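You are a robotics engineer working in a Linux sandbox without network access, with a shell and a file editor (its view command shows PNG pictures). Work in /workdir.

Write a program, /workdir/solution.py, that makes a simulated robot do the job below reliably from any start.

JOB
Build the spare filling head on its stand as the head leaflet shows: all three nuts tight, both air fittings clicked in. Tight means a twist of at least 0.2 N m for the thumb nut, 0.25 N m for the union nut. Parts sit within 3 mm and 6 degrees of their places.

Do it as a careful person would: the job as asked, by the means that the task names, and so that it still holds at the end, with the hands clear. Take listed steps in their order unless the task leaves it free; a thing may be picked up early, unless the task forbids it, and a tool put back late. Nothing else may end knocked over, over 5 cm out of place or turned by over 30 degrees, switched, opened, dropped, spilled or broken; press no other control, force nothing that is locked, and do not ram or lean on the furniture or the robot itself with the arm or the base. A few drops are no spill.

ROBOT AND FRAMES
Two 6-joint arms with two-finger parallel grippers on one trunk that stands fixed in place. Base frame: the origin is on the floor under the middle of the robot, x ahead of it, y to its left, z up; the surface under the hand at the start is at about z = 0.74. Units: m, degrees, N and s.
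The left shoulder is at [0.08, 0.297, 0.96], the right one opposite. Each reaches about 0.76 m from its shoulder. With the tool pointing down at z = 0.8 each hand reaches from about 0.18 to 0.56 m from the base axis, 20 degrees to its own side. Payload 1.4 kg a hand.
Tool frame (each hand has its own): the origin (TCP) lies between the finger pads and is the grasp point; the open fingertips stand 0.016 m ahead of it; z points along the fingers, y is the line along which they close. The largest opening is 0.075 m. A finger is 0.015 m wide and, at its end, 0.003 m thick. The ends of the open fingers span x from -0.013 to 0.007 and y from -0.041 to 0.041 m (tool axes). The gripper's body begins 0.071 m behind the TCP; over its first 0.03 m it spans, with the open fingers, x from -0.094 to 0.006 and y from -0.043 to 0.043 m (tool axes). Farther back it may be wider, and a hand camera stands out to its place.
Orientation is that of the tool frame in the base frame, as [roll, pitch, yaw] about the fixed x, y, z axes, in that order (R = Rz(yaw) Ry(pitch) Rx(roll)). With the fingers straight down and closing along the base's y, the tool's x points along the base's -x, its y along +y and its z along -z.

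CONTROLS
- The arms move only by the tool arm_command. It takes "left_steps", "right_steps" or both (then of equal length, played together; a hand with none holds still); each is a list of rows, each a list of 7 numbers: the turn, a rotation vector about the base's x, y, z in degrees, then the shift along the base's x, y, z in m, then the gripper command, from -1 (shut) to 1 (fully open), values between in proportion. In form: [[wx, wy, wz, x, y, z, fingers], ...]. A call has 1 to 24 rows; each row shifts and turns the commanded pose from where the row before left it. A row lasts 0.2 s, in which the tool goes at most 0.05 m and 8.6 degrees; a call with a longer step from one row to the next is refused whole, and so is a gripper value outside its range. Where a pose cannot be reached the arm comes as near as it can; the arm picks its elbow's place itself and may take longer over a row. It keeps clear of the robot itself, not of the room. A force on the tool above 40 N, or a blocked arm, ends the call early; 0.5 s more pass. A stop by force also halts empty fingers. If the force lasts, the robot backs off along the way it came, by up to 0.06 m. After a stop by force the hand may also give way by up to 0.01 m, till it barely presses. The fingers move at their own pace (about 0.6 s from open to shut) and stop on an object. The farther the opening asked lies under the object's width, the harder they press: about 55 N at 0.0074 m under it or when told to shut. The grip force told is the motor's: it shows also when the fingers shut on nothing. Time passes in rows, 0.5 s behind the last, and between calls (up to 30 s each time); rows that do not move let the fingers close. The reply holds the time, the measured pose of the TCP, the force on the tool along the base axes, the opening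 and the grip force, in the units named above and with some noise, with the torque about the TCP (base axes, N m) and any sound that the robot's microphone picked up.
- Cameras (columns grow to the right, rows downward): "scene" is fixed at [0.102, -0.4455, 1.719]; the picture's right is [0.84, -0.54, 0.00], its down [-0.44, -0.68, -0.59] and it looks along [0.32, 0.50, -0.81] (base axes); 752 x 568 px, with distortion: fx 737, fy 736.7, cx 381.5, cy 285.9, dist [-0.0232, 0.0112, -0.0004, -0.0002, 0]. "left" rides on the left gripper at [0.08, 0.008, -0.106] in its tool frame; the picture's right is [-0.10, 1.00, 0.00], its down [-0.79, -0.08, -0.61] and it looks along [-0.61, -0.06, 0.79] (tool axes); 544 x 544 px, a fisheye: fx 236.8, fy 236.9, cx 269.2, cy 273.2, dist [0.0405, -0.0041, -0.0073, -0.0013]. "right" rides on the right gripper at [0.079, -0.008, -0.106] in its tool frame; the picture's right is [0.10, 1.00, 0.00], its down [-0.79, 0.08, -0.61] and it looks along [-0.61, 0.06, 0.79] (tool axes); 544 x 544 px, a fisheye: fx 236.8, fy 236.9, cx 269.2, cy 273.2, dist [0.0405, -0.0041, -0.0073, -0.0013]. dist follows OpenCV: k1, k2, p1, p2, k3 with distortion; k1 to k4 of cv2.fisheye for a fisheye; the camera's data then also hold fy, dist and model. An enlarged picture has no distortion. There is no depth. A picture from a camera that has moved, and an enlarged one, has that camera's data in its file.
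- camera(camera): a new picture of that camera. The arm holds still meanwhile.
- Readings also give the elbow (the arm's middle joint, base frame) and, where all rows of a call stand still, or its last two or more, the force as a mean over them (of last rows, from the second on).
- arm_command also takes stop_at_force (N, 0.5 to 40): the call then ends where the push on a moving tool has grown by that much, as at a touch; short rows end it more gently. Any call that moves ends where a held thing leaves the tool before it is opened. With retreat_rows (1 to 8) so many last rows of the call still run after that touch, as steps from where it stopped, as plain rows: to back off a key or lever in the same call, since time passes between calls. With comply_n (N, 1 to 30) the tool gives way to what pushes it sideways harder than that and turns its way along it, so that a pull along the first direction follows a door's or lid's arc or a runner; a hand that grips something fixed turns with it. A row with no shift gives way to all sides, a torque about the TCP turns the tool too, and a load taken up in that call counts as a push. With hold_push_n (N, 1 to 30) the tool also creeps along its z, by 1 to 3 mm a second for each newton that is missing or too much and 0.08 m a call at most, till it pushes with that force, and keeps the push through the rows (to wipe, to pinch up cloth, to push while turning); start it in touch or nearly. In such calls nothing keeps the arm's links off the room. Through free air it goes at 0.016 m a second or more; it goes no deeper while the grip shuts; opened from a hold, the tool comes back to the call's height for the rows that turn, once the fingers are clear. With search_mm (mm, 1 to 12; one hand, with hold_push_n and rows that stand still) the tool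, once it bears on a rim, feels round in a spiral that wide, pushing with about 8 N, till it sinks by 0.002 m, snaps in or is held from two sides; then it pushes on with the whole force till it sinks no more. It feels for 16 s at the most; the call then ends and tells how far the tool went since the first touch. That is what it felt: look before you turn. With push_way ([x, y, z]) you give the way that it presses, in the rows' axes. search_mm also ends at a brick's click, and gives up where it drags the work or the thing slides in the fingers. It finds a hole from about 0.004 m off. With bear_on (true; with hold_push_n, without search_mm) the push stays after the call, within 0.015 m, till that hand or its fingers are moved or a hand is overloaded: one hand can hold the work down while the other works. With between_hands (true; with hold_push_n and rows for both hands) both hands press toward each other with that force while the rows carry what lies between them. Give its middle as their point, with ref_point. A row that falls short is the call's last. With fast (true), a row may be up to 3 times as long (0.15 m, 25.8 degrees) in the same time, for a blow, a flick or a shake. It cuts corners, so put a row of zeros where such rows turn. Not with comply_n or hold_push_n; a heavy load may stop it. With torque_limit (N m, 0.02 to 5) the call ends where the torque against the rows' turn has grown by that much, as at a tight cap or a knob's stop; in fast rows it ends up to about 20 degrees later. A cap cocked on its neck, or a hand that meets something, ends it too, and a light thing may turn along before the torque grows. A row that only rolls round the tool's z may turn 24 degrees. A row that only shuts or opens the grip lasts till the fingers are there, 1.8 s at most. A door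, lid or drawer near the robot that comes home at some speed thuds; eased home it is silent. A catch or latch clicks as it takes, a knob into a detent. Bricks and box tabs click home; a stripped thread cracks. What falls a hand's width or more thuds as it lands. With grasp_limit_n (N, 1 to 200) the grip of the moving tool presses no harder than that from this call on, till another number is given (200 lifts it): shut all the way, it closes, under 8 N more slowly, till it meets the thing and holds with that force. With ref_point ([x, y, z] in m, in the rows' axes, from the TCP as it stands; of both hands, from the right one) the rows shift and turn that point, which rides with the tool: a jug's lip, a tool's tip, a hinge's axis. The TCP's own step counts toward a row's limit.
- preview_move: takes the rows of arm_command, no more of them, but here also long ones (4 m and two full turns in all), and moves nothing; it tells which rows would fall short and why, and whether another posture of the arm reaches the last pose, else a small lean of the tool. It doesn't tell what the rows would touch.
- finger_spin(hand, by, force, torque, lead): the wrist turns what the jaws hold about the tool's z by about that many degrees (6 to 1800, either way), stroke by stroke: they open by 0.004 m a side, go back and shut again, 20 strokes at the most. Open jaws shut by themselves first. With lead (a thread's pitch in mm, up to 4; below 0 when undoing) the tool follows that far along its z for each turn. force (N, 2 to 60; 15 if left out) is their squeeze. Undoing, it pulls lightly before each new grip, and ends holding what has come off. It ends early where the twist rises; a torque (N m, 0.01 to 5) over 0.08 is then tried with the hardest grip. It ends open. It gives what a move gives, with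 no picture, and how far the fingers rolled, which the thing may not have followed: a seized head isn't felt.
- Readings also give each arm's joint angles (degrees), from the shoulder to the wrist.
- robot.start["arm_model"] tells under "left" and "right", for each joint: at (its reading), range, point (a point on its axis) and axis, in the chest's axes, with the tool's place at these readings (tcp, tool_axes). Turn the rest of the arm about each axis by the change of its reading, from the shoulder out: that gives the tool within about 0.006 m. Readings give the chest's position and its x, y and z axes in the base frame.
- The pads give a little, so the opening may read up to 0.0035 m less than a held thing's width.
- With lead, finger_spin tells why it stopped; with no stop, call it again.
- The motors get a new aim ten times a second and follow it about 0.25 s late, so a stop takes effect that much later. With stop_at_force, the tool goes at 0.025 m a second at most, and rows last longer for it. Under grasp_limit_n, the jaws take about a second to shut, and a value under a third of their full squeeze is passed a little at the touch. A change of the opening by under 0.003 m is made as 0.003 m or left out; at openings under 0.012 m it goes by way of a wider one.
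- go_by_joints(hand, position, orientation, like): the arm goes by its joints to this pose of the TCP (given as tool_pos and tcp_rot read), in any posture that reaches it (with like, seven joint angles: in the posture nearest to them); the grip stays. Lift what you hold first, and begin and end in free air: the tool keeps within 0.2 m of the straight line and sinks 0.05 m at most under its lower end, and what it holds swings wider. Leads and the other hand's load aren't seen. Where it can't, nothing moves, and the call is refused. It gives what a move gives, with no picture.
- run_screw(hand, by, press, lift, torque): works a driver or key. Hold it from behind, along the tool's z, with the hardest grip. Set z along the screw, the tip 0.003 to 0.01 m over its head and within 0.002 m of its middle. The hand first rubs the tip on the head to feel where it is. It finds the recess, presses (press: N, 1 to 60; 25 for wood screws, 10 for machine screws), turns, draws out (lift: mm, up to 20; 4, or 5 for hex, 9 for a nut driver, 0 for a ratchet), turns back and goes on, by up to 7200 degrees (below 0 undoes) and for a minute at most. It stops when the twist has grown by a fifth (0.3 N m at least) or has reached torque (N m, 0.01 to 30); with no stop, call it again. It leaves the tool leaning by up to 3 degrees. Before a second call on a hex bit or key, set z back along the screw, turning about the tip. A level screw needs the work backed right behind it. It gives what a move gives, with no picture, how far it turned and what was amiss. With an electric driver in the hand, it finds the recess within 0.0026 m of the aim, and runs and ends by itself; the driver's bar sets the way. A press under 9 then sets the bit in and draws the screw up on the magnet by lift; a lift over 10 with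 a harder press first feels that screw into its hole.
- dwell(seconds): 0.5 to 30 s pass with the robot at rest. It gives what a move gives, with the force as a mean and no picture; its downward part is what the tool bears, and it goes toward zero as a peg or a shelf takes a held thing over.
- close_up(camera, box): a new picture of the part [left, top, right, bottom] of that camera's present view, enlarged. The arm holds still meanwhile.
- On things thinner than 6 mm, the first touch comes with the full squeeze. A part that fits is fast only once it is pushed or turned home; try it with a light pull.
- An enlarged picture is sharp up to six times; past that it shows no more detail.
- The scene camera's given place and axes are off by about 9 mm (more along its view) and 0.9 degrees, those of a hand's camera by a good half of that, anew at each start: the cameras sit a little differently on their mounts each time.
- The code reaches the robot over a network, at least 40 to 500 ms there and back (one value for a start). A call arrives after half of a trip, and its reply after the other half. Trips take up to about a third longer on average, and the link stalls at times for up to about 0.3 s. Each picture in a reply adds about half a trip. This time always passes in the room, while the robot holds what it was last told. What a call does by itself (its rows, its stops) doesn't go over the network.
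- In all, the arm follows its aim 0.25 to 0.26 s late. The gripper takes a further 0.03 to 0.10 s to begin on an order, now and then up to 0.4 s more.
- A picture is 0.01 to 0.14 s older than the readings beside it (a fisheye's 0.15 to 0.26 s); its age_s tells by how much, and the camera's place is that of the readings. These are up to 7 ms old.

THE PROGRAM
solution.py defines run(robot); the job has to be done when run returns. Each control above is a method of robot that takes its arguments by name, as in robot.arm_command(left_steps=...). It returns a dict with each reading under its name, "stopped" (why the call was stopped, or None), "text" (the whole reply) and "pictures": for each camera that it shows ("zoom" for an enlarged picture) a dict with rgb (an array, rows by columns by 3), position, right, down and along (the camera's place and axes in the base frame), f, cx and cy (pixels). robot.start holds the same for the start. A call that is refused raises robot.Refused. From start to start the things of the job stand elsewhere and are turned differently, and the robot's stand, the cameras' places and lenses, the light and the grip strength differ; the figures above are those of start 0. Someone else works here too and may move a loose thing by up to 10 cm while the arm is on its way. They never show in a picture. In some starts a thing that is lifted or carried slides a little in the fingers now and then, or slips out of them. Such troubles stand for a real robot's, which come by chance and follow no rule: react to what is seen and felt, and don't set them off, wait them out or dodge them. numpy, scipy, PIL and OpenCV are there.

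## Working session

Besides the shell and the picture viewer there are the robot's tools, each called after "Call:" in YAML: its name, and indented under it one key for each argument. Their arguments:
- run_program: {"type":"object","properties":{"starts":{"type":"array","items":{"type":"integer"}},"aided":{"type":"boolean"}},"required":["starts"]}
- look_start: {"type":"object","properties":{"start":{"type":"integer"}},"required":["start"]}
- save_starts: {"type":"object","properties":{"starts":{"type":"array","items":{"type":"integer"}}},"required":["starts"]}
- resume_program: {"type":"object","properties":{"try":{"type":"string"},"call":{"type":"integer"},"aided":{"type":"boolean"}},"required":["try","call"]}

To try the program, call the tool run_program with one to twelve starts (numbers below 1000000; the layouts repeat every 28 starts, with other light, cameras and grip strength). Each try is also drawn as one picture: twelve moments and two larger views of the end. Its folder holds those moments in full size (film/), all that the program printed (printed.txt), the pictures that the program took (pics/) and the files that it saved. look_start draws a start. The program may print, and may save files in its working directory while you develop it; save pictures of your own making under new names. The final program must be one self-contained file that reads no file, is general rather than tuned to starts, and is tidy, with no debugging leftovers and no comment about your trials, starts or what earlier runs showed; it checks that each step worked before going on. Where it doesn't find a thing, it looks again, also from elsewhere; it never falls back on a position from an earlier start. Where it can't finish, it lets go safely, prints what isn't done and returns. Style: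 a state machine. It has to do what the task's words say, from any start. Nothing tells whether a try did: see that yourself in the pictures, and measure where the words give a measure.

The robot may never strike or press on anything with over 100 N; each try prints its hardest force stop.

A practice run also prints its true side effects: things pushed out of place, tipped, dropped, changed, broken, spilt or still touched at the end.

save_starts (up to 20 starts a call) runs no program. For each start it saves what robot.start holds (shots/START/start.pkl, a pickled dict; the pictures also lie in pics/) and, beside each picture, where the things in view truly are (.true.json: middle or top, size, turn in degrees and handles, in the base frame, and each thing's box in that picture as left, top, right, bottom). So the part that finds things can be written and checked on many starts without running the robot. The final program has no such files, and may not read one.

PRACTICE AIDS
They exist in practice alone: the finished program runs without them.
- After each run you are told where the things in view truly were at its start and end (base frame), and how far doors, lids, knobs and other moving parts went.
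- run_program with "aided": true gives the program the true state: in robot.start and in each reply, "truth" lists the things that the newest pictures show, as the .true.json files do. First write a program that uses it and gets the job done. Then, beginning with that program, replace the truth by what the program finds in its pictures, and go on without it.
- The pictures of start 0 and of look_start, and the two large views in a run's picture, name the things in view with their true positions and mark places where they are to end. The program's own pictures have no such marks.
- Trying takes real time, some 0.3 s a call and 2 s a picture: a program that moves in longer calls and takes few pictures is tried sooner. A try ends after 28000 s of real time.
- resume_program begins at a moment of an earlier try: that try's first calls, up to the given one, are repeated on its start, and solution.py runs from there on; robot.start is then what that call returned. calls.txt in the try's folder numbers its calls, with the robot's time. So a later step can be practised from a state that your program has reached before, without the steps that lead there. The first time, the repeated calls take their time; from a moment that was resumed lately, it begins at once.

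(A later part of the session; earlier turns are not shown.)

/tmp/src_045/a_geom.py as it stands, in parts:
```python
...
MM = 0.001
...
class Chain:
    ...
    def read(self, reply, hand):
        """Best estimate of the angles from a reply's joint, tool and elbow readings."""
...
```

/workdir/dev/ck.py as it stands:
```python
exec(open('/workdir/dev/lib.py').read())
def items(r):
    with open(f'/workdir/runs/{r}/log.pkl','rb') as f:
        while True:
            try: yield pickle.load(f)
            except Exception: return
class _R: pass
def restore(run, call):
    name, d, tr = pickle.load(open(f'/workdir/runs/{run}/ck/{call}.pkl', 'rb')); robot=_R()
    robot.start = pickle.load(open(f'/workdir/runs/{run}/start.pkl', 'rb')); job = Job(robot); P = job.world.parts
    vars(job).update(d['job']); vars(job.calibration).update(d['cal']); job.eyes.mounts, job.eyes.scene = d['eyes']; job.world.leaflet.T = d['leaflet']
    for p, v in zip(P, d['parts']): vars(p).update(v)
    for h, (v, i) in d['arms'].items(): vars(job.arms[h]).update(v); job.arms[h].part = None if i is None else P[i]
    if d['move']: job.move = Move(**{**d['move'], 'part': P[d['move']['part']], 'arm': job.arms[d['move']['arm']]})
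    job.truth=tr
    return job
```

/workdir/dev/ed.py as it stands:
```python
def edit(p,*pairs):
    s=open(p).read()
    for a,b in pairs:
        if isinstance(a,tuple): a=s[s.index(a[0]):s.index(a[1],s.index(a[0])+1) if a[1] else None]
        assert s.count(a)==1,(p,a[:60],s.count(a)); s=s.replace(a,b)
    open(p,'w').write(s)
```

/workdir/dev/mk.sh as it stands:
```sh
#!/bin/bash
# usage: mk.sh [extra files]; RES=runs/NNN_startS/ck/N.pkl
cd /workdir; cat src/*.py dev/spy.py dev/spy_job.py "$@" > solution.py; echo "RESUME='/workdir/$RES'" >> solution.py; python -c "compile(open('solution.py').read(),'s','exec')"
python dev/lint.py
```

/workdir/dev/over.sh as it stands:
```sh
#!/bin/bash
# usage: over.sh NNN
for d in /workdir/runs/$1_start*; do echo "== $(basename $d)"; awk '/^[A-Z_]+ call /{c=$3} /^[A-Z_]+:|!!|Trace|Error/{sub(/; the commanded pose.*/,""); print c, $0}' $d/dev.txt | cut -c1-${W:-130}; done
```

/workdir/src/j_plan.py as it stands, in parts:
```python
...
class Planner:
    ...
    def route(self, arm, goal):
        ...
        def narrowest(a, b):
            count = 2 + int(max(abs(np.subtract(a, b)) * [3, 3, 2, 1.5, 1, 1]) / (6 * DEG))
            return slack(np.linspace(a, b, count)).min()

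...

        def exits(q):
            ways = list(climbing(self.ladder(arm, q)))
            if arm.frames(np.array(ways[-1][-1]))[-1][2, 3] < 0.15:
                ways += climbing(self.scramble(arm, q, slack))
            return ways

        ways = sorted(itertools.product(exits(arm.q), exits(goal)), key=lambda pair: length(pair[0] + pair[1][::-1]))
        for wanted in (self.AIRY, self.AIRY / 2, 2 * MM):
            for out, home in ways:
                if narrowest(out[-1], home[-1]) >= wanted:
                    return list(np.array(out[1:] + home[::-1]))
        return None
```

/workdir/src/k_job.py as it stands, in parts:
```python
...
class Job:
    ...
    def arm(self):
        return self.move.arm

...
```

```bash
cd /workdir; cat dev/sim_plan.py; cat dev/par.sh; cat dev/exp2.py; cat dev/spy_job.py
```

```text
from fake import *
def from_run(run):
    exec(open('/workdir/dev/ck.py').read().split('\n',1)[1],globals())
    calls=sorted(int(f[:-4]) for f in os.listdir(f'/workdir/runs/{run}/ck'))
    for c in calls:
        if pickle.load(open(f'/workdir/runs/{run}/ck/{c}.pkl','rb'))[0]=='reach': break
    job=restore(run,c)
    for a in job.arms.values(): a.q=a.park
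    return job.arms,job.calibration,job.world
def play(arms,cal,world):
    P=Planner(arms,cal,world); out=[]
    def do(m):
        a=m.arm; p=m.part; a.opening=a.grip=m.opening; T=p.T@m.grip
        h=P.headroom(a,T,m.opening,world.bodies(p)); q=a.solve(shifted(T,EZ*h)); r1=P.route(a,q); a.q=a.solve(T); a.carry(p); a.q=q; a.opening=a.grip=m.width
        if abs(m.grip[2,1])>0.8: a.q=a.solve(T); P.aside(m); a.q=q
        q=a.solve(shifted(m.place,EZ*(P.entry(p)-p.kind.drop if m.final else HOVER))); r2=P.route(a,q); a.q=q; a.carry(None); p.T=m.goal; p.seated=p.done=m.final; p.handled+=1
        r3=P.route(a,a.park); a.q=a.park
        out.append('%s%s:%s%.0f/%.0f(%.1f)%s'%('' if m.final else '~',p.kind.name.split()[-1],a.hand[0],np.degrees(np.arccos(-T[2,2].clip(-1,1))),np.degrees(np.arccos(-m.place[2,2].clip(-1,1))),m.cost,''.join('!%d'%i for i,r in enumerate((r1,r2,r3)) if r is None)+('H%.0f'%(h/MM))*int(h>HOVER+MM)+'T'*int(m.tight)))
    for p in world.parts:
        if p.done: continue
        for k in range(12 if p.T is not None else 0):
            m=None
            for o in world.loose() if p.kind is not BUFFERS else ():
                if m is None and o is not p and not o.handled and P.in_the_way(o):
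                    m=P.dare(P.stage,o)
                    if m is None and 'CANT'+o.kind.name.split()[-1] not in out: out.append('CANT'+o.kind.name.split()[-1])
            m=m or P.dare(P.advance,p)
            if m is None: break
            do(m)
            if m.final: break
        if not p.seated: out.append('FAIL'+p.kind.name.split()[-1]+'' if p.T is None else 'FAIL%s%s'%(p.kind.name.split()[-1],str((p.middle/MM).round()).replace(' ','_'))); p.T=p.drawn; p.seated=p.done=True
    return out
def brief(out):
    import re
    return ' '.join(x for x in out if re.search('[HT!~]|FAIL',x) or float(re.search(r'\((.*)\)',x)[1])>5)
if __name__=='__main__':
    for s in sys.argv[1:]:
        t0=time.time(); out=play(*from_run(s)); print(s,brief(out),'%.0fs'%(time.time()-t0),flush=True)
#!/bin/bash
# usage: par.sh script args...  (splits args over two processes)
export OMP_NUM_THREADS=1 OPENBLAS_NUM_THREADS=1
s=$1; shift; a=(); b=(); i=0; for x in "$@"; do if ((i++%2)); then b+=($x); else a+=($x); fi; done
python $s ${a[@]} > /tmp/pa.txt 2>&1 & python $s ${b[@]} > /tmp/pb.txt 2>&1; wait; cat /tmp/pa.txt /tmp/pb.txt
@spy(Job, 'check')
def _(orig, self):
    p = self.part
    try: return orig(self)
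    finally:
        m = _LAST.get('seen')
        if m is not None and p.T is not None:
            d, w = gap(p.kind.nearest(p.seat, p.T), p.T)
            print('  checked', _save(self, m.views, p, 'check'), p.kind.name, _sup(m), 'off', d / MM, w / DEG, _true(self, p))
        elif m is not None: print('  checked', _save(self, m.views, p, 'check'), p.kind.name, _sup(m), 'NOT SEEN')


def _overlay(view, bodies, others, size=400):
    s = size / view.rgb.shape[0]; im = cv2.resize((255 * (view.rgb / 255) ** 0.8).astype(np.uint8), None, fx=s, fy=s, interpolation=cv2.INTER_AREA)
    for b, c in bodies:
        e = view.edges(b, others, 7)
        if len(e):
            p = np.rint((view.draw(b.T, e)[1] + 0.5) * s - 0.5).astype(int); im[p[:, 1].clip(0, im.shape[0] - 1), p[:, 0].clip(0, im.shape[1] - 1)] = c
    return im
_N = [0]; _CALLS = [0]; _TRUTH = {}
os.makedirs('ov', exist_ok=True)
def _save(job, views, part, tag):
    _N[0] += 1
    if views: cv2.imwrite('ov/%03d.jpg' % _N[0], np.hstack([_overlay(v, [(b, (255, 0, 255)) for b in job.world.fixed(part)] + [(part, (0, 255, 0))] * (part.T is not None), job.world.bodies()) for v in views])[..., ::-1], [cv2.IMWRITE_JPEG_QUALITY, 93, cv2.IMWRITE_JPEG_SAMPLING_FACTOR, cv2.IMWRITE_JPEG_SAMPLING_FACTOR_444])
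    dump('views', [pack(v) for v in views], {h: (a.q, a.opening, a.frames()) for h, a in job.arms.items()}, tag, _N[0], job.world.parts.index(part), [(p.T, p.seated) for p in job.world.parts], job.world.leaflet.T)
    return '#%d' % _N[0]
class _Robot:
    def __init__(s, r): s._r = r; s.start = r.start; s.Refused = r.Refused
    def __getattr__(s, n):
        if n.startswith('_'): raise AttributeError(n)
        def f(**k):
            _CALLS[0] += 1; r = getattr(s._r, n)(**k)
            if r.get('truth'): _TRUTH['now'] = r['truth']
            odd = {a: b for a, b in r.items() if not a.startswith(('left_', 'right_', 'chest', 'left joints', 'right joints')) and a not in ('t', 'text', 'pictures', 'truth') and not a.startswith(('stopped in', 'stops so')) and b}
            if odd: print('   !!', _CALLS[0], odd)
            if 't' in r: _TRUTH['t'] = r['t']
            return r
        return f
def _things():
    t = _TRUTH.get('now') or []
    return t['things'] if isinstance(t, dict) else t
def _true(job, part):
    if 'W' not in _TRUTH or part.T is None: return ''
    c = [(apply(_TRUTH['W'], t['centre']) - part.middle, t) for t in _things() if t['name'] == part.kind.name]
    if not c: return ''
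    d, t = min(c, key=lambda x: norm(x[0])); return 'true-est %s tilt %s yaw %.0f foot %.0f' % ((d / MM).round(1), t['tilt'], t['yaw'], t['foot_top_z'][0] * 1000 - 740)
_LAST = {}
@spy(Match, 'fit')
def _(orig, self, *a):
    _LAST['match'] = orig(self, *a); return _LAST['match']
@spy(Part, 'adopt')
def _(orig, self, seen):
    _LAST['seen'] = seen; return orig(self, seen)
def _sup(m): return 'sup %.2f %.2f/%d' % (m.support, m.credit, m.count)
@spy(Eyes, 'register')
def _(orig, self, views, *a):
    ok = orig(self, views, *a); m = _LAST['match']
    _LAST.setdefault('reg', []).append('%s%s %.2f/%d %.1fmm %.1f°' % (views[0].camera[0], '' if ok else '(NO)', m.support, m.count, norm(m.twist[:3]) / MM, norm(m.twist[3:]) / DEG)); return ok
@spy(Job, 'measure')
def _(orig, self, part, *a, **k):
    _LAST['reg'] = []
    try: return orig(self, part, *a, **k)
    finally:
        m = _LAST['seen']; d, w = gap(part.kind.nearest(part.seat, part.T), part.T)
        print('  measure', _save(self, m.views, part, 'measure'), '|'.join(_LAST['reg']), _sup(m), 'moved', m.twist[:3] / MM, m.twist[3:] / DEG, 'off', d / MM, w / DEG, _true(self, part))
@spy(Job, 'eye_on')
def _(orig, self, arm, part, *a):
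    _LAST['seen'] = None; ok = orig(self, arm, part, *a); m = _LAST['seen']
    if m is None: print('  eye_on blind'); return ok
    print('  eye_on', _save(self, m.views, part, 'eye'), ok, _sup(m), m.twist[:3] / MM, m.twist[3:] / DEG, _true(self, part)); return ok
@spy(Arm, 'press')
def _(orig, self, postures, point, *a, **k):
    orig(self, postures, point, *a, **k); p = self.part
    print('   press', np.array(a[:1]), np.array(a[1:2]) / DEG, 'F', self.reply[self.hand + '_wrist_force'], *(('off', (p.T[:3, 3] - p.seat[:3, 3]) / MM, gap(p.kind.nearest(p.seat, p.T), p.T)[1] / DEG, _true(None, p)) if p else (apply(self.T, point) / MM,)))
@spy(Arm, 'fingers')
def _(orig, self, *a):
    orig(self, *a); print('   fingers', np.array(a), '%.1f' % (self.opening / MM), self.reply[self.hand + '_grasp_force'])
@spy(Arm, 'stroke')
def _(orig, self, postures, *a, **k):
    r = np.nan
    try: r = orig(self, postures, *a, **k); return r
    finally: print('   stroke %s %.2f' % (self.hand[0], r), '%d/%d' % (abs(postures - self.q).sum(1).argmin(), len(postures) - 1), 'M', self.reply[self.hand + '_moment'][2], _true(_LAST['job'], _LAST['job'].part).split(']')[-1])
class _Pickler(pickle.Pickler):
    def persistent_id(self, o):
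        if isinstance(o, _Robot): return 'robot'
        if isinstance(o, Kind): return 'k%d' % [s[0] for s in STEPS].index(o)
        if isinstance(o, Shape): return 's' + next(n for n, v in globals().items() if v is o)
        if isinstance(o, View): return 'none'
def _wrap_state(name):
    @spy(Job, name)
    def _(orig, self):
        m = self.move
        print(name.upper(), 'call', _CALLS[0], 't', _TRUTH.get('t'), 'cpu %.0f' % time.process_time(), *((m.part.kind.name, m.arm.hand, 'final' if m.final else 'stage %s' % (m.goal[:3, 3] / MM).round(), 'cost %.1f' % m.cost + 'T' * int(m.tight), 'tilt %.0f' % (math.acos(np.clip(-m.place[2, 2], -1, 1)) / DEG)) if name == 'reach' else ()))
        os.makedirs('ck', exist_ok=True)
        with open('ck/%d.pkl' % _CALLS[0], 'wb') as f: _Pickler(f).dump((name, _flat(self), _TRUTH))
        return orig(self)
def _flat(job):
    P = job.world.parts; m = job.move
    return dict(job={k: v for k, v in vars(job).items() if isinstance(v, (int, float, bool, np.ndarray))},
                cal={k: v for k, v in vars(job.calibration).items() if k != 'chains'},
                arms={h: ({k: v for k, v in vars(a).items() if k not in ('robot', 'calibration', 'chain', 'part', 'reply', 'mate')}, a.part and P.index(a.part)) for h, a in job.arms.items()},
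                eyes=(job.eyes.mounts, job.eyes.scene), leaflet=job.world.leaflet.T,
                parts=[{k: v for k, v in vars(p).items() if k not in ('kind', 'shape', 'host', 'drawn')} for p in P],
                move=m and {**vars(m), 'part': P.index(m.part), 'arm': m.arm.hand})
def _restore(robot, path):
    name, d, tr = pickle.load(open(path, 'rb')); _TRUTH.update(tr); now = robot.start
    robot.start = pickle.load(open(os.path.dirname(os.path.dirname(path)) + '/start.pkl', 'rb')); job = Job(robot); P = job.world.parts
    vars(job).update(d['job']); vars(job.calibration).update(d['cal']); job.eyes.mounts, job.eyes.scene = d['eyes']; job.world.leaflet.T = d['leaflet']
    if '/024_' in path:
        c = job.calibration; h, q, seen, wh = c.sightings[-1]; c.state[4:] = np.concatenate([(np.r_[c.offsets[h], c.sag[h]] - c.USUAL[:2].ravel()).tolist() + (c.state[4:].reshape(2, 18)[i, 12:] * c.PRIOR[16:22]).tolist() for i, h in enumerate(HANDS)]) / (c.PRIOR[4:] + 1e-12)
    for p, v in zip(P, d['parts']): vars(p).update(v)
    for h, (v, i) in d['arms'].items(): vars(job.arms[h]).update(v); job.arms[h].part = None if i is None else P[i]; job.arms[h].commanded = v.get('commanded', job.arms[h].chain.tool(v['aim']))
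    if d['move']: job.move = Move(**{**d['move'], 'part': P[d['move']['part']], 'arm': job.arms[d['move']['arm']]})
    for a in job.arms.values(): a.reply = now if 't' in now else a.reply
    _CALLS[0] = int(os.path.basename(path)[:-4]); return job, State['CHOOSE' if name == 'reach' else name.upper()]
def run(robot):
    robot = _Robot(robot)
    for st in State:
        if hasattr(Job, st.name.lower()): _wrap_state(st.name.lower())
    if robot.start.get('t') == 0:
        job, state = Job(robot), State.ORIENT
        _TRUTH['now'] = robot.start.get('truth')
        g = [t for t in _things() if 'gasket' in t['name']]
        if g: _TRUTH['W'] = inv(hinge(2, -90 * DEG, [*(np.round((np.array(g[0]['centre'][:2]) + [.145, .27]) / .05) * .05 + [.015, .02]), .74]))
    else:
        job, state = _restore(robot, RESUME)
    pickle.dump(robot.start, open('start.pkl', 'wb'))
    _LAST['job'] = job
    try: job.run(state)
    except Exception: print(traceback.format_exc()); say(traceback.format_exc()[-200:])
    say('done', sum(p.done for p in job.world.parts), 'troubles', job.troubles, 'cpu %.0f' % time.process_time(), 'MB', __import__('resource').getrusage(0).ru_maxrss // 1024)
@spy(Finder, 'accept')
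def _(orig, self, part, T):
    sc = self.template(part.kind).scores(self.charts, T[None])[0]; orig(self, part, T)
    _LAST.setdefault('acc', []).append('%s %d %s%s' % (part.kind.name.split()[-1], sc * 100, (part.middle / MM).round().astype(int).tolist(), '' if T[2, 2] > .995 else T[:3, 2].round(2).tolist()))
@spy(Finder, 'search')
def _(orig, self, *a):
    _LAST['acc'] = []; orig(self, *a); print('  reg', '|'.join(_LAST['reg'][-9:])); print('  found', len(self.charts), ' | '.join(_LAST['acc']), 'MISSING', [p.kind.name for p in self.world.parts if p.T is None])
@spy(Finder, 'chart')
def _(orig, self, views):
    orig(self, views)
    if len(views) > 1: dump('chart', [pack(v) for v in views], {h: (a.q, a.opening, a.frames()) for h, a in _LAST['job'].arms.items()}, _CALLS[0])
```

```bash
cd /workdir; cp -r src /tmp/src_046b; python - <<'E'
exec(open('/workdir/dev/ed.py').read())
edit('/workdir/src/j_plan.py',
("""        for wanted in (self.AIRY, self.AIRY / 2, 2 * MM):
            for out, home in ways:
                if narrowest(out[-1], home[-1]) >= wanted:
                    return list(np.array(out[1:] + home[::-1]))
        return None
""","""        detours = [[(q[0], *arm.FOLDED[1:]) for q in ends] for ends in ([goal], [arm.q], [arm.q, goal])]
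        for detour, wanted in itertools.product(([], *detours), (self.AIRY, self.AIRY / 2, 2 * MM)):
            for out, home in ways:
                if all(narrowest(a, b) >= wanted for a, b in itertools.pairwise([out[-1], *detour, home[-1]])):
                    return list(np.array(out[1:] + detour + home[::-1]))
        return None
"""))
E
cd dev; time python sim_plan.py 032_start45; cat layouts.txt
```

```text
032_start45 ~buffer:l10/10(2.2) ~nut:r20/20(0.7) ~fitting:l29/29(4.9) 82s
032_start28 038_start29 029_start2 038_start31 029_start4 038_start33 032_start34 029_start7 038_start36 032_start37 032_start38 029_start11 038_start40 032_start41 032_start42 029_start15 038_start44 032_start45 038_start46 038_start47 044_start20 044_start21 044_start22 044_start23 044_start24 044_start25 044_start26 044_start27
real	1m23.004s
user	2m20.601s
sys	0m6.123s
```

```bash
cd /workdir; dev/mk.sh dev/exp2.py; awk 'length>120' src/*.py; cp -r src /tmp/src_047; df -h /workdir | tail -1; free -m
```

```text
/dev/vda        252G   12G   70G  14% /
               total        used        free      shared  buff/cache   available
Mem:            3984         429        3452          13         373        3555
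Swap:              0           0           0
```

Call:
run_program:
  starts: [68,69,70,71,72,74,75,92]

```text
start 68: the program ran to its end; ended at 3097 s after 1964 calls; force stops 0; side effects: none; picture: runs/047_start68/film.png
truly, at the start (base frame, m): drip dish middle [0.463, -0.23, 0.749], turned -42.0 degrees; buffer middle [0.362, 0.074, 0.746], turned 56.0 degrees; buffer middle [0.251, 0.43, 0.746], turned 84.0 degrees; carrier plate middle [0.248, 0.159, 0.748], turned -92.0 degrees; valve body middle [0.512, -0.067, 0.779], turned 45.0 degrees; nozzle liner middle [0.326, 0.137, 0.764], turned -120.0 degrees; valve stem middle [0.393, 0.255, 0.789], turned 86.0 degrees; valve spring middle [0.605, -0.24, 0.753], turned -129.0 degrees; valve gasket middle [0.302, -0.17, 0.75], turned -97.0 degrees; air cylinder middle [0.552, 0.125, 0.764], turned -95.0 degrees; cap gripper middle [0.651, 0.446, 0.78], turned 59.0 degrees; photo eye middle [0.523, 0.246, 0.763], turned 0.0 degrees; thumb nut middle [0.278, -0.019, 0.75], turned 110.0 degrees; thumb nut middle [0.372, -0.158, 0.75], turned 135.0 degrees; union nut middle [0.4, -0.042, 0.757], turned -98.0 degrees; blue air fitting middle [0.454, 0.093, 0.756], turned 11.0 degrees
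truly, at the end (base frame, m): drip dish middle [0.465, 0.085, 0.757], turned 89.0 degrees; buffer middle [0.465, 0.235, 0.824], turned 85.0 degrees; buffer middle [0.465, 0.006, 0.824], turned -19.0 degrees; carrier plate middle [0.465, 0.12, 0.838], turned -90.0 degrees; valve body middle [0.465, 0.085, 0.824], turned 89.0 degrees; air cylinder middle [0.464, 0.085, 0.893], turned 60.0 degrees; cap gripper middle [0.466, 0.156, 0.822], turned 90.0 degrees; photo eye middle [0.465, 0.2, 0.843], turned -66.0 degrees; thumb nut middle [0.465, 0.235, 0.85], turned 175.0 degrees; thumb nut middle [0.465, 0.005, 0.85], turned 148.0 degrees; union nut middle [0.465, 0.085, 0.871], turned -104.0 degrees; blue air fitting middle [0.464, 0.085, 0.923], turned 124.0 degrees; black air fitting middle [0.466, 0.156, 0.868], turned 149.0 degrees; tap plunger middle [0.325, -0.465, 0.758], turned -90.0 degrees; tap body middle [0.325, -0.537, 0.774], turned 0.0 degrees; tap plunger middle [0.395, -0.465, 0.758], turned -90.0 degrees
done 17 troubles 14 cpu 537 MB 416

start 69: the program ran to its end; ended at 2819 s after 1412 calls; force stops 0; side effects: none; picture: runs/047_start69/film.png
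truly, at the start (base frame, m): drip dish middle [0.649, -0.155, 0.749], turned -127.0 degrees; buffer middle [0.305, 0.487, 0.746], turned 79.0 degrees; buffer middle [0.605, 0.225, 0.746], turned -111.0 degrees; carrier plate middle [0.316, 0.245, 0.748], turned -94.0 degrees; valve body middle [0.538, 0.029, 0.779], turned -161.0 degrees; nozzle liner middle [0.661, 0.518, 0.791], turned -88.0 degrees; valve stem middle [0.412, 0.263, 0.789], turned 19.0 degrees; valve spring middle [0.587, 0.172, 0.753], turned -70.0 degrees; valve gasket middle [0.356, -0.066, 0.75], turned -96.0 degrees; air cylinder middle [0.414, 0.13, 0.764], turned -29.0 degrees; cap gripper middle [0.588, 0.38, 0.78], turned -109.0 degrees; photo eye middle [0.393, 0.313, 0.763], turned 158.0 degrees; thumb nut middle [0.538, -0.056, 0.75], turned -121.0 degrees; thumb nut middle [0.421, -0.165, 0.75], turned 150.0 degrees; union nut middle [0.404, 0.036, 0.757], turned 131.0 degrees; blue air fitting middle [0.512, 0.198, 0.756], turned -176.0 degrees
truly, at the end (base frame, m): drip dish middle [0.515, 0.184, 0.757], turned -90.0 degrees; carrier plate middle [0.515, 0.219, 0.838], turned -90.0 degrees; valve body middle [0.515, 0.184, 0.824], turned -91.0 degrees; air cylinder middle [0.515, 0.184, 0.893], turned -10.0 degrees; cap gripper middle [0.516, 0.256, 0.822], turned -90.0 degrees; photo eye middle [0.515, 0.3, 0.843], turned 97.0 degrees; thumb nut middle [0.515, 0.105, 0.85], turned -108.0 degrees; thumb nut middle [0.515, 0.335, 0.85], turned -162.0 degrees; union nut middle [0.515, 0.184, 0.871], turned 138.0 degrees; blue air fitting middle [0.515, 0.184, 0.923], turned -149.0 degrees; black air fitting middle [0.516, 0.256, 0.868], turned 174.0 degrees; tap body middle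 [0.375, -0.437, 0.774], turned 0.0 degrees; tap plunger middle [0.375, -0.365, 0.758], turned -90.0 degrees; tap body middle [0.445, -0.437, 0.774], turned 0.0 degrees; tap plunger middle [0.445, -0.365, 0.758], turned -90.0 degrees
done 17 troubles 3 cpu 277 MB 395

start 70: the program ran to its end; ended at 2305 s after 1396 calls; force stops 0; side effects: none; picture: runs/047_start70/film.png
truly, at the start (base frame, m): drip dish middle [0.579, -0.421, 0.749], turned -101.0 degrees; buffer middle [0.451, -0.122, 0.746], turned -10.0 degrees; buffer middle [0.579, 0.062, 0.746], turned 48.0 degrees; carrier plate middle [0.313, 0.007, 0.748], turned -91.0 degrees; valve body middle [0.634, -0.3, 0.779], turned 149.0 degrees; nozzle liner middle [0.617, 0.273, 0.791], turned -134.0 degrees; valve stem middle [0.316, 0.341, 0.789], turned -105.0 degrees; valve spring middle [0.417, -0.077, 0.753], turned -164.0 degrees; valve gasket middle [0.355, -0.32, 0.75], turned -90.0 degrees; air cylinder middle [0.347, -0.198, 0.764], turned -105.0 degrees; cap gripper middle [0.582, 0.006, 0.78], turned -81.0 degrees; photo eye middle [0.461, 0.129, 0.763], turned 160.0 degrees; thumb nut middle [0.398, 0.123, 0.75], turned -120.0 degrees; thumb nut middle [0.457, -0.338, 0.75], turned 104.0 degrees; union nut middle [0.683, -0.424, 0.757], turned -80.0 degrees; blue air fitting middle [0.424, 0.035, 0.748], turned 154.0 degrees
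truly, at the end (base frame, m): drip dish middle [0.516, -0.065, 0.757], turned -90.0 degrees; buffer middle [0.516, -0.145, 0.824], turned 27.0 degrees; carrier plate middle [0.515, -0.031, 0.838], turned -90.0 degrees; valve body middle [0.514, -0.066, 0.824], turned 89.0 degrees; air cylinder middle [0.514, -0.066, 0.893], turned -95.0 degrees; cap gripper middle [0.515, 0.005, 0.822], turned 90.0 degrees; photo eye middle [0.515, 0.049, 0.843], turned 125.0 degrees; thumb nut middle [0.515, 0.085, 0.85], turned -115.0 degrees; thumb nut middle [0.515, -0.145, 0.85], turned 131.0 degrees; union nut middle [0.514, -0.066, 0.871], turned -53.0 degrees; blue air fitting middle [0.514, -0.066, 0.923], turned -151.0 degrees; black air fitting middle [0.515, 0.005, 0.868], turned -120.0 degrees; tap plunger middle [0.375, -0.615, 0.758], turned -90.0 degrees
done 17 troubles 2 cpu 269 MB 399

start 71: the program ran to its end; ended at 2380 s after 1411 calls; force stops 0; side effects: none; picture: runs/047_start71/film.png
truly, at the start (base frame, m): drip dish middle [0.641, -0.338, 0.749], turned 154.0 degrees; buffer middle [0.433, 0.028, 0.746], turned 112.0 degrees; buffer middle [0.406, 0.171, 0.746], turned -17.0 degrees; carrier plate middle [0.352, 0.004, 0.748], turned -95.0 degrees; valve body middle [0.569, -0.15, 0.779], turned 151.0 degrees; nozzle liner middle [0.541, 0.189, 0.774], turned -172.0 degrees; valve stem middle [0.314, 0.171, 0.789], turned 8.0 degrees; valve spring middle [0.712, -0.242, 0.753], turned 46.0 degrees; valve gasket middle [0.355, -0.27, 0.75], turned -90.0 degrees; air cylinder middle [0.47, -0.279, 0.764], turned -117.0 degrees; cap gripper middle [0.582, 0.032, 0.78], turned 100.0 degrees; photo eye middle [0.598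, 0.257, 0.763], turned -69.0 degrees; thumb nut middle [0.569, -0.226, 0.75], turned 160.0 degrees; thumb nut middle [0.46, -0.129, 0.75], turned 60.0 degrees; union nut middle [0.431, -0.362, 0.757], turned -172.0 degrees; blue air fitting middle [0.488, 0.395, 0.748], turned 75.0 degrees
truly, at the end (base frame, m): drip dish middle [0.514, -0.016, 0.757], turned -90.0 degrees; carrier plate middle [0.515, 0.019, 0.838], turned -90.0 degrees; valve body middle [0.515, -0.016, 0.824], turned 89.0 degrees; air cylinder middle [0.514, -0.016, 0.893], turned -94.0 degrees; cap gripper middle [0.515, 0.055, 0.822], turned 90.0 degrees; photo eye middle [0.514, 0.099, 0.843], turned -124.0 degrees; thumb nut middle [0.515, 0.135, 0.85], turned -170.0 degrees; thumb nut middle [0.515, -0.095, 0.85], turned 107.0 degrees; union nut middle [0.515, -0.016, 0.871], turned -131.0 degrees; blue air fitting middle [0.514, -0.016, 0.923], turned -136.0 degrees; black air fitting middle [0.515, 0.055, 0.868], turned 140.0 degrees; tap plunger middle [0.375, -0.565, 0.758], turned -90.0 degrees; tap body middle [0.375, -0.637, 0.774], turned 0.0 degrees
done 17 troubles 2 cpu 290 MB 409

start 72: the program ran to its end; ended at 2548 s after 1561 calls; force stops 0; side effects: none; picture: runs/047_start72/film.png
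truly, at the start (base frame, m): drip dish middle [0.455, -0.296, 0.749], turned 169.0 degrees; buffer middle [0.654, 0.01, 0.746], turned 104.0 degrees; buffer middle [0.363, 0.207, 0.746], turned 176.0 degrees; carrier plate middle [0.373, -0.032, 0.748], turned 87.0 degrees; valve body middle [0.622, -0.105, 0.779], turned -97.0 degrees; nozzle liner middle [0.556, 0.063, 0.799], turned 178.0 degrees; valve stem middle [0.432, 0.146, 0.789], turned 123.0 degrees; valve spring middle [0.444, -0.158, 0.753], turned -141.0 degrees; valve gasket middle [0.401, -0.216, 0.75], turned -90.0 degrees; air cylinder middle [0.556, -0.266, 0.764], turned -54.0 degrees; cap gripper middle [0.354, 0.366, 0.78], turned -40.0 degrees; photo eye middle [0.341, 0.274, 0.748], turned 94.0 degrees; thumb nut middle [0.509, 0.224, 0.75], turned -43.0 degrees; thumb nut middle [0.485, -0.215, 0.75], turned -153.0 degrees; union nut middle [0.519, -0.109, 0.757], turned 28.0 degrees; blue air fitting middle [0.47, 0.034, 0.748], turned -131.0 degrees
truly, at the end (base frame, m): drip dish middle [0.564, 0.034, 0.757], turned 90.0 degrees; carrier plate middle [0.565, 0.07, 0.838], turned -90.0 degrees; valve body middle [0.565, 0.035, 0.824], turned -91.0 degrees; air cylinder middle [0.565, 0.034, 0.893], turned -25.0 degrees; cap gripper middle [0.566, 0.105, 0.822], turned -90.0 degrees; photo eye middle [0.566, 0.15, 0.843], turned -124.0 degrees; thumb nut middle [0.565, -0.045, 0.85], turned -63.0 degrees; thumb nut middle [0.565, 0.185, 0.85], turned -119.0 degrees; union nut middle [0.565, 0.035, 0.871], turned 19.0 degrees; blue air fitting middle [0.565, 0.034, 0.923], turned 150.0 degrees; black air fitting middle [0.566, 0.105, 0.868], turned 151.0 degrees; tap plunger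 middle [0.425, -0.515, 0.758], turned -90.0 degrees
done 17 troubles 3 cpu 330 MB 449

start 74: the program ran to its end; ended at 2430 s after 1342 calls; force stops 0; side effects: none; picture: runs/047_start74/film.png
truly, at the start (base frame, m): drip dish middle [0.328, -0.311, 0.749], turned -129.0 degrees; buffer middle [0.391, 0.005, 0.746], turned 14.0 degrees; buffer middle [0.355, 0.46, 0.746], turned 46.0 degrees; carrier plate middle [0.316, 0.089, 0.748], turned 93.0 degrees; valve body middle [0.486, -0.153, 0.779], turned -101.0 degrees; nozzle liner middle [0.56, 0.097, 0.775], turned 93.0 degrees; valve stem middle [0.614, 0.394, 0.789], turned 149.0 degrees; valve spring middle [0.467, -0.33, 0.753], turned 15.0 degrees; valve gasket middle [0.305, -0.22, 0.75], turned -90.0 degrees; air cylinder middle [0.519, -0.25, 0.764], turned 65.0 degrees; cap gripper middle [0.392, 0.167, 0.78], turned 101.0 degrees; photo eye middle [0.434, 0.232, 0.763], turned -160.0 degrees; thumb nut middle [0.261, 0.399, 0.75], turned 180.0 degrees; thumb nut middle [0.526, -0.048, 0.75], turned -15.0 degrees; union nut middle [0.357, -0.13, 0.757], turned -161.0 degrees; blue air fitting middle [0.387, 0.067, 0.748], turned -13.0 degrees
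truly, at the end (base frame, m): drip dish middle [0.464, 0.034, 0.757], turned -90.0 degrees; buffer middle [0.465, 0.185, 0.824], turned 12.0 degrees; carrier plate middle [0.465, 0.071, 0.838], turned -90.0 degrees; valve body middle [0.465, 0.036, 0.824], turned -91.0 degrees; air cylinder middle [0.465, 0.036, 0.893], turned 101.0 degrees; cap gripper middle [0.466, 0.107, 0.822], turned 90.0 degrees; photo eye middle [0.466, 0.151, 0.843], turned -163.0 degrees; thumb nut middle [0.465, -0.045, 0.85], turned 71.0 degrees; thumb nut middle [0.465, 0.185, 0.85], turned 121.0 degrees; union nut middle [0.465, 0.036, 0.871], turned -170.0 degrees; blue air fitting middle [0.465, 0.036, 0.923], turned -14.0 degrees; black air fitting middle [0.466, 0.107, 0.868], turned -180.0 degrees; tap plunger middle [0.325, -0.515, 0.758], turned -90.0 degrees; tap body middle [0.325, -0.587, 0.774], turned 0.0 degrees; tap plunger middle [0.395, -0.515, 0.758], turned -90.0 degrees; tap body middle [0.395, -0.587, 0.774], turned 0.0 degrees
done 17 troubles 2 cpu 284 MB 383

start 75: the program ran to its end; ended at 2751 s after 1446 calls; force stops 0; side effects: none; picture: runs/047_start75/film.png
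truly, at the start (base frame, m): drip dish middle [0.619, -0.377, 0.749], turned -101.0 degrees; buffer middle [0.477, 0.133, 0.746], turned 161.0 degrees; buffer middle [0.45, 0.461, 0.746], turned 44.0 degrees; carrier plate middle [0.395, 0.079, 0.748], turned -96.0 degrees; valve body middle [0.735, -0.214, 0.779], turned -117.0 degrees; nozzle liner middle [0.738, 0.381, 0.791], turned -102.0 degrees; valve stem middle [0.386, 0.364, 0.789], turned 24.0 degrees; valve spring middle [0.451, -0.108, 0.753], turned -168.0 degrees; valve gasket middle [0.405, -0.22, 0.75], turned -90.0 degrees; air cylinder middle [0.519, -0.101, 0.764], turned -97.0 degrees; cap gripper middle [0.634, 0.16, 0.78], turned 168.0 degrees; photo eye middle [0.645, 0.373, 0.763], turned 158.0 degrees; thumb nut middle [0.455, -0.316, 0.75], turned 85.0 degrees; thumb nut middle [0.34, -0.279, 0.75], turned -96.0 degrees; union nut middle [0.504, -0.195, 0.757], turned -126.0 degrees; blue air fitting middle [0.5, 0.066, 0.748], turned -72.0 degrees
truly, at the end (base frame, m): drip dish middle [0.564, 0.034, 0.757], turned -90.0 degrees; buffer middle [0.565, 0.185, 0.824], turned 162.0 degrees; carrier plate middle [0.565, 0.07, 0.838], turned -90.0 degrees; valve body middle [0.565, 0.035, 0.824], turned -91.0 degrees; air cylinder middle [0.565, 0.035, 0.893], turned -93.0 degrees; cap gripper middle [0.566, 0.107, 0.822], turned 90.0 degrees; photo eye middle [0.565, 0.15, 0.843], turned 92.0 degrees; thumb nut middle [0.565, -0.045, 0.85], turned 122.0 degrees; thumb nut middle [0.565, 0.185, 0.85], turned -43.0 degrees; union nut middle [0.565, 0.035, 0.871], turned -108.0 degrees; blue air fitting middle [0.565, 0.035, 0.923], turned -164.0 degrees; black air fitting middle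 [0.566, 0.107, 0.868], turned -175.0 degrees; tap plunger middle [0.425, -0.515, 0.758], turned -90.0 degrees
done 17 troubles 1 cpu 220 MB 430

start 92: the program ran to its end; ended at 2858 s after 1617 calls; force stops 0; side effects: none; picture: runs/047_start92/film.png
truly, at the start (base frame, m): drip dish middle [0.463, -0.292, 0.749], turned 163.0 degrees; buffer middle [0.371, 0.473, 0.746], turned 81.0 degrees; buffer middle [0.399, -0.099, 0.746], turned 70.0 degrees; carrier plate middle [0.302, 0.119, 0.748], turned -92.0 degrees; valve body middle [0.549, -0.183, 0.779], turned 84.0 degrees; nozzle liner middle [0.483, 0.192, 0.799], turned 51.0 degrees; valve stem middle [0.298, 0.322, 0.789], turned 29.0 degrees; valve spring middle [0.47, -0.102, 0.753], turned 79.0 degrees; valve gasket middle [0.352, -0.174, 0.75], turned -100.0 degrees; air cylinder middle [0.375, -0.269, 0.764], turned -3.0 degrees; cap gripper middle [0.387, 0.134, 0.78], turned -145.0 degrees; photo eye middle [0.349, 0.514, 0.763], turned -149.0 degrees; thumb nut middle [0.472, -0.031, 0.75], turned 54.0 degrees; thumb nut middle [0.501, 0.268, 0.75], turned 119.0 degrees; union nut middle [0.569, -0.078, 0.757], turned 165.0 degrees; blue air fitting middle [0.647, 0.374, 0.748], turned 80.0 degrees
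truly, at the end (base frame, m): drip dish middle [0.515, 0.085, 0.757], turned -89.0 degrees; buffer middle [0.515, 0.004, 0.824], turned -39.0 degrees; buffer middle [0.515, 0.235, 0.824], turned 144.0 degrees; carrier plate middle [0.514, 0.119, 0.838], turned -90.0 degrees; valve body middle [0.514, 0.084, 0.824], turned 89.0 degrees; nozzle liner middle [0.515, 0.085, 0.824], turned 43.0 degrees; air cylinder middle [0.514, 0.084, 0.893], turned 32.0 degrees; cap gripper middle [0.514, 0.156, 0.822], turned -90.0 degrees; photo eye middle [0.514, 0.2, 0.843], turned 105.0 degrees; thumb nut middle [0.515, 0.005, 0.85], turned 1.0 degrees; thumb nut middle [0.515, 0.235, 0.85], turned 129.0 degrees; union nut middle [0.514, 0.084, 0.871], turned 169.0 degrees; blue air fitting middle [0.514, 0.084, 0.923], turned -149.0 degrees; black air fitting middle [0.514, 0.156, 0.868], turned 168.0 degrees; tap plunger middle [0.375, -0.465, 0.758], turned -90.0 degrees; tap body middle [0.375, -0.537, 0.774], turned 0.0 degrees
done 17 troubles 7 cpu 311 MB 429
```

```bash
cd /workdir; dev/over.sh 047; cat runs/047_start68/printed.txt | tail -20
```

```text
== 047_start68
625    !! 626 {'stopped': 'stopped in row 6 (left hand): the held thing left the tool
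625 CARRY: the left arm stopped in row 6 (left hand): the held thing left the tool
686 CHOOSE: no way to take the valve body
743 CHOOSE: no way to take the valve body
854 CHOOSE: no way to take the valve body
963 SEEK: the valve body is not on the bench
965 CHECK: the valve body is not seen in its place
1026 CHOOSE: no way to take the valve body
1131 INSERT: the valve body does not go in
1254 REACH: the nozzle liner is not where it seemed to be
1499    !! 1500 {'stopped': 'stopped in row 7 (left hand): the held thing left the tool
1499 CARRY: the left arm stopped in row 7 (left hand): the held thing left the tool
1913    !! 1914 {'heard': 'snap'}
1954    !! 1955 {'heard': 'snap'}
== 047_start69
257 REACH: the carrier plate has been moved
819 CHECK: the valve gasket is 4.8 mm and 11 degrees off
1250 REACH: the black air fitting is not where it seemed to be
1355    !! 1360 {'heard': 'snap'}
1402    !! 1403 {'heard': 'snap'}
== 047_start70
1091    !! 1098 {'stopped': 'stopped in row 9 (right hand): the held thing left the tool
1091 GRASP: the right arm stopped in row 9 (right hand): the held thing left the tool
1163 GRASP: the fingers are 40 mm apart on the cap gripper
1343    !! 1344 {'heard': 'snap'}
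1385    !! 1386 {'heard': 'snap'}
== 047_start71
339 REACH: the nozzle liner has been moved
544 REACH: the nozzle liner has been moved
1320    !! 1321 {'heard': 'snap'}
1400    !! 1401 {'heard': 'snap'}
== 047_start72
153 REACH: the nozzle liner has been moved
364 REACH: the carrier plate is not where it seemed to be
873    !! 883 {'stopped': 'stopped in row 9 (left hand): the held thing left the tool
873 GRASP: the left arm stopped in row 9 (left hand): the held thing left the tool
1465    !! 1466 {'heard': 'snap'}
1550    !! 1551 {'heard': 'snap'}
== 047_start74
648 REACH: the valve body has been moved
908 CHECK: the valve gasket is 3.8 mm and 9 degrees off
1274    !! 1298 {'heard': 'snap'}
1331    !! 1332 {'heard': 'snap'}
== 047_start75
975 CHECK: the valve spring is 2.2 mm and 1 degrees off
1360    !! 1361 {'heard': 'snap'}
1436    !! 1438 {'heard': 'snap'}
== 047_start92
333 REACH: the nozzle liner has been moved
532 REACH: the nozzle liner has been moved
1374    !! 1376 {'stopped': 'stopped in row 19 (right hand): the arm was blocked (hand on something outside)
1374 SET_DOWN: the right arm stopped in row 19 (right hand): the arm was blocked (hand on something outside)
1379    !! 1381 {'stopped': 'stopped in row 13 (right hand): the arm was blocked (hand on something outside)
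1379 SET_DOWN: the right arm stopped in row 13 (right hand): the arm was blocked (hand on something outside)
1419 REACH: the blue air fitting has been moved
1525    !! 1530 {'stopped': 'stopped in row 20 (left hand): the arm was blocked
1549 INSERT: the blue air fitting has slid in the fingers
1553 INSERT: the blue air fitting has slid in the fingers
1583    !! 1605 {'heard': 'snap'}
done 17 troubles 14 cpu 537 MB 416
```

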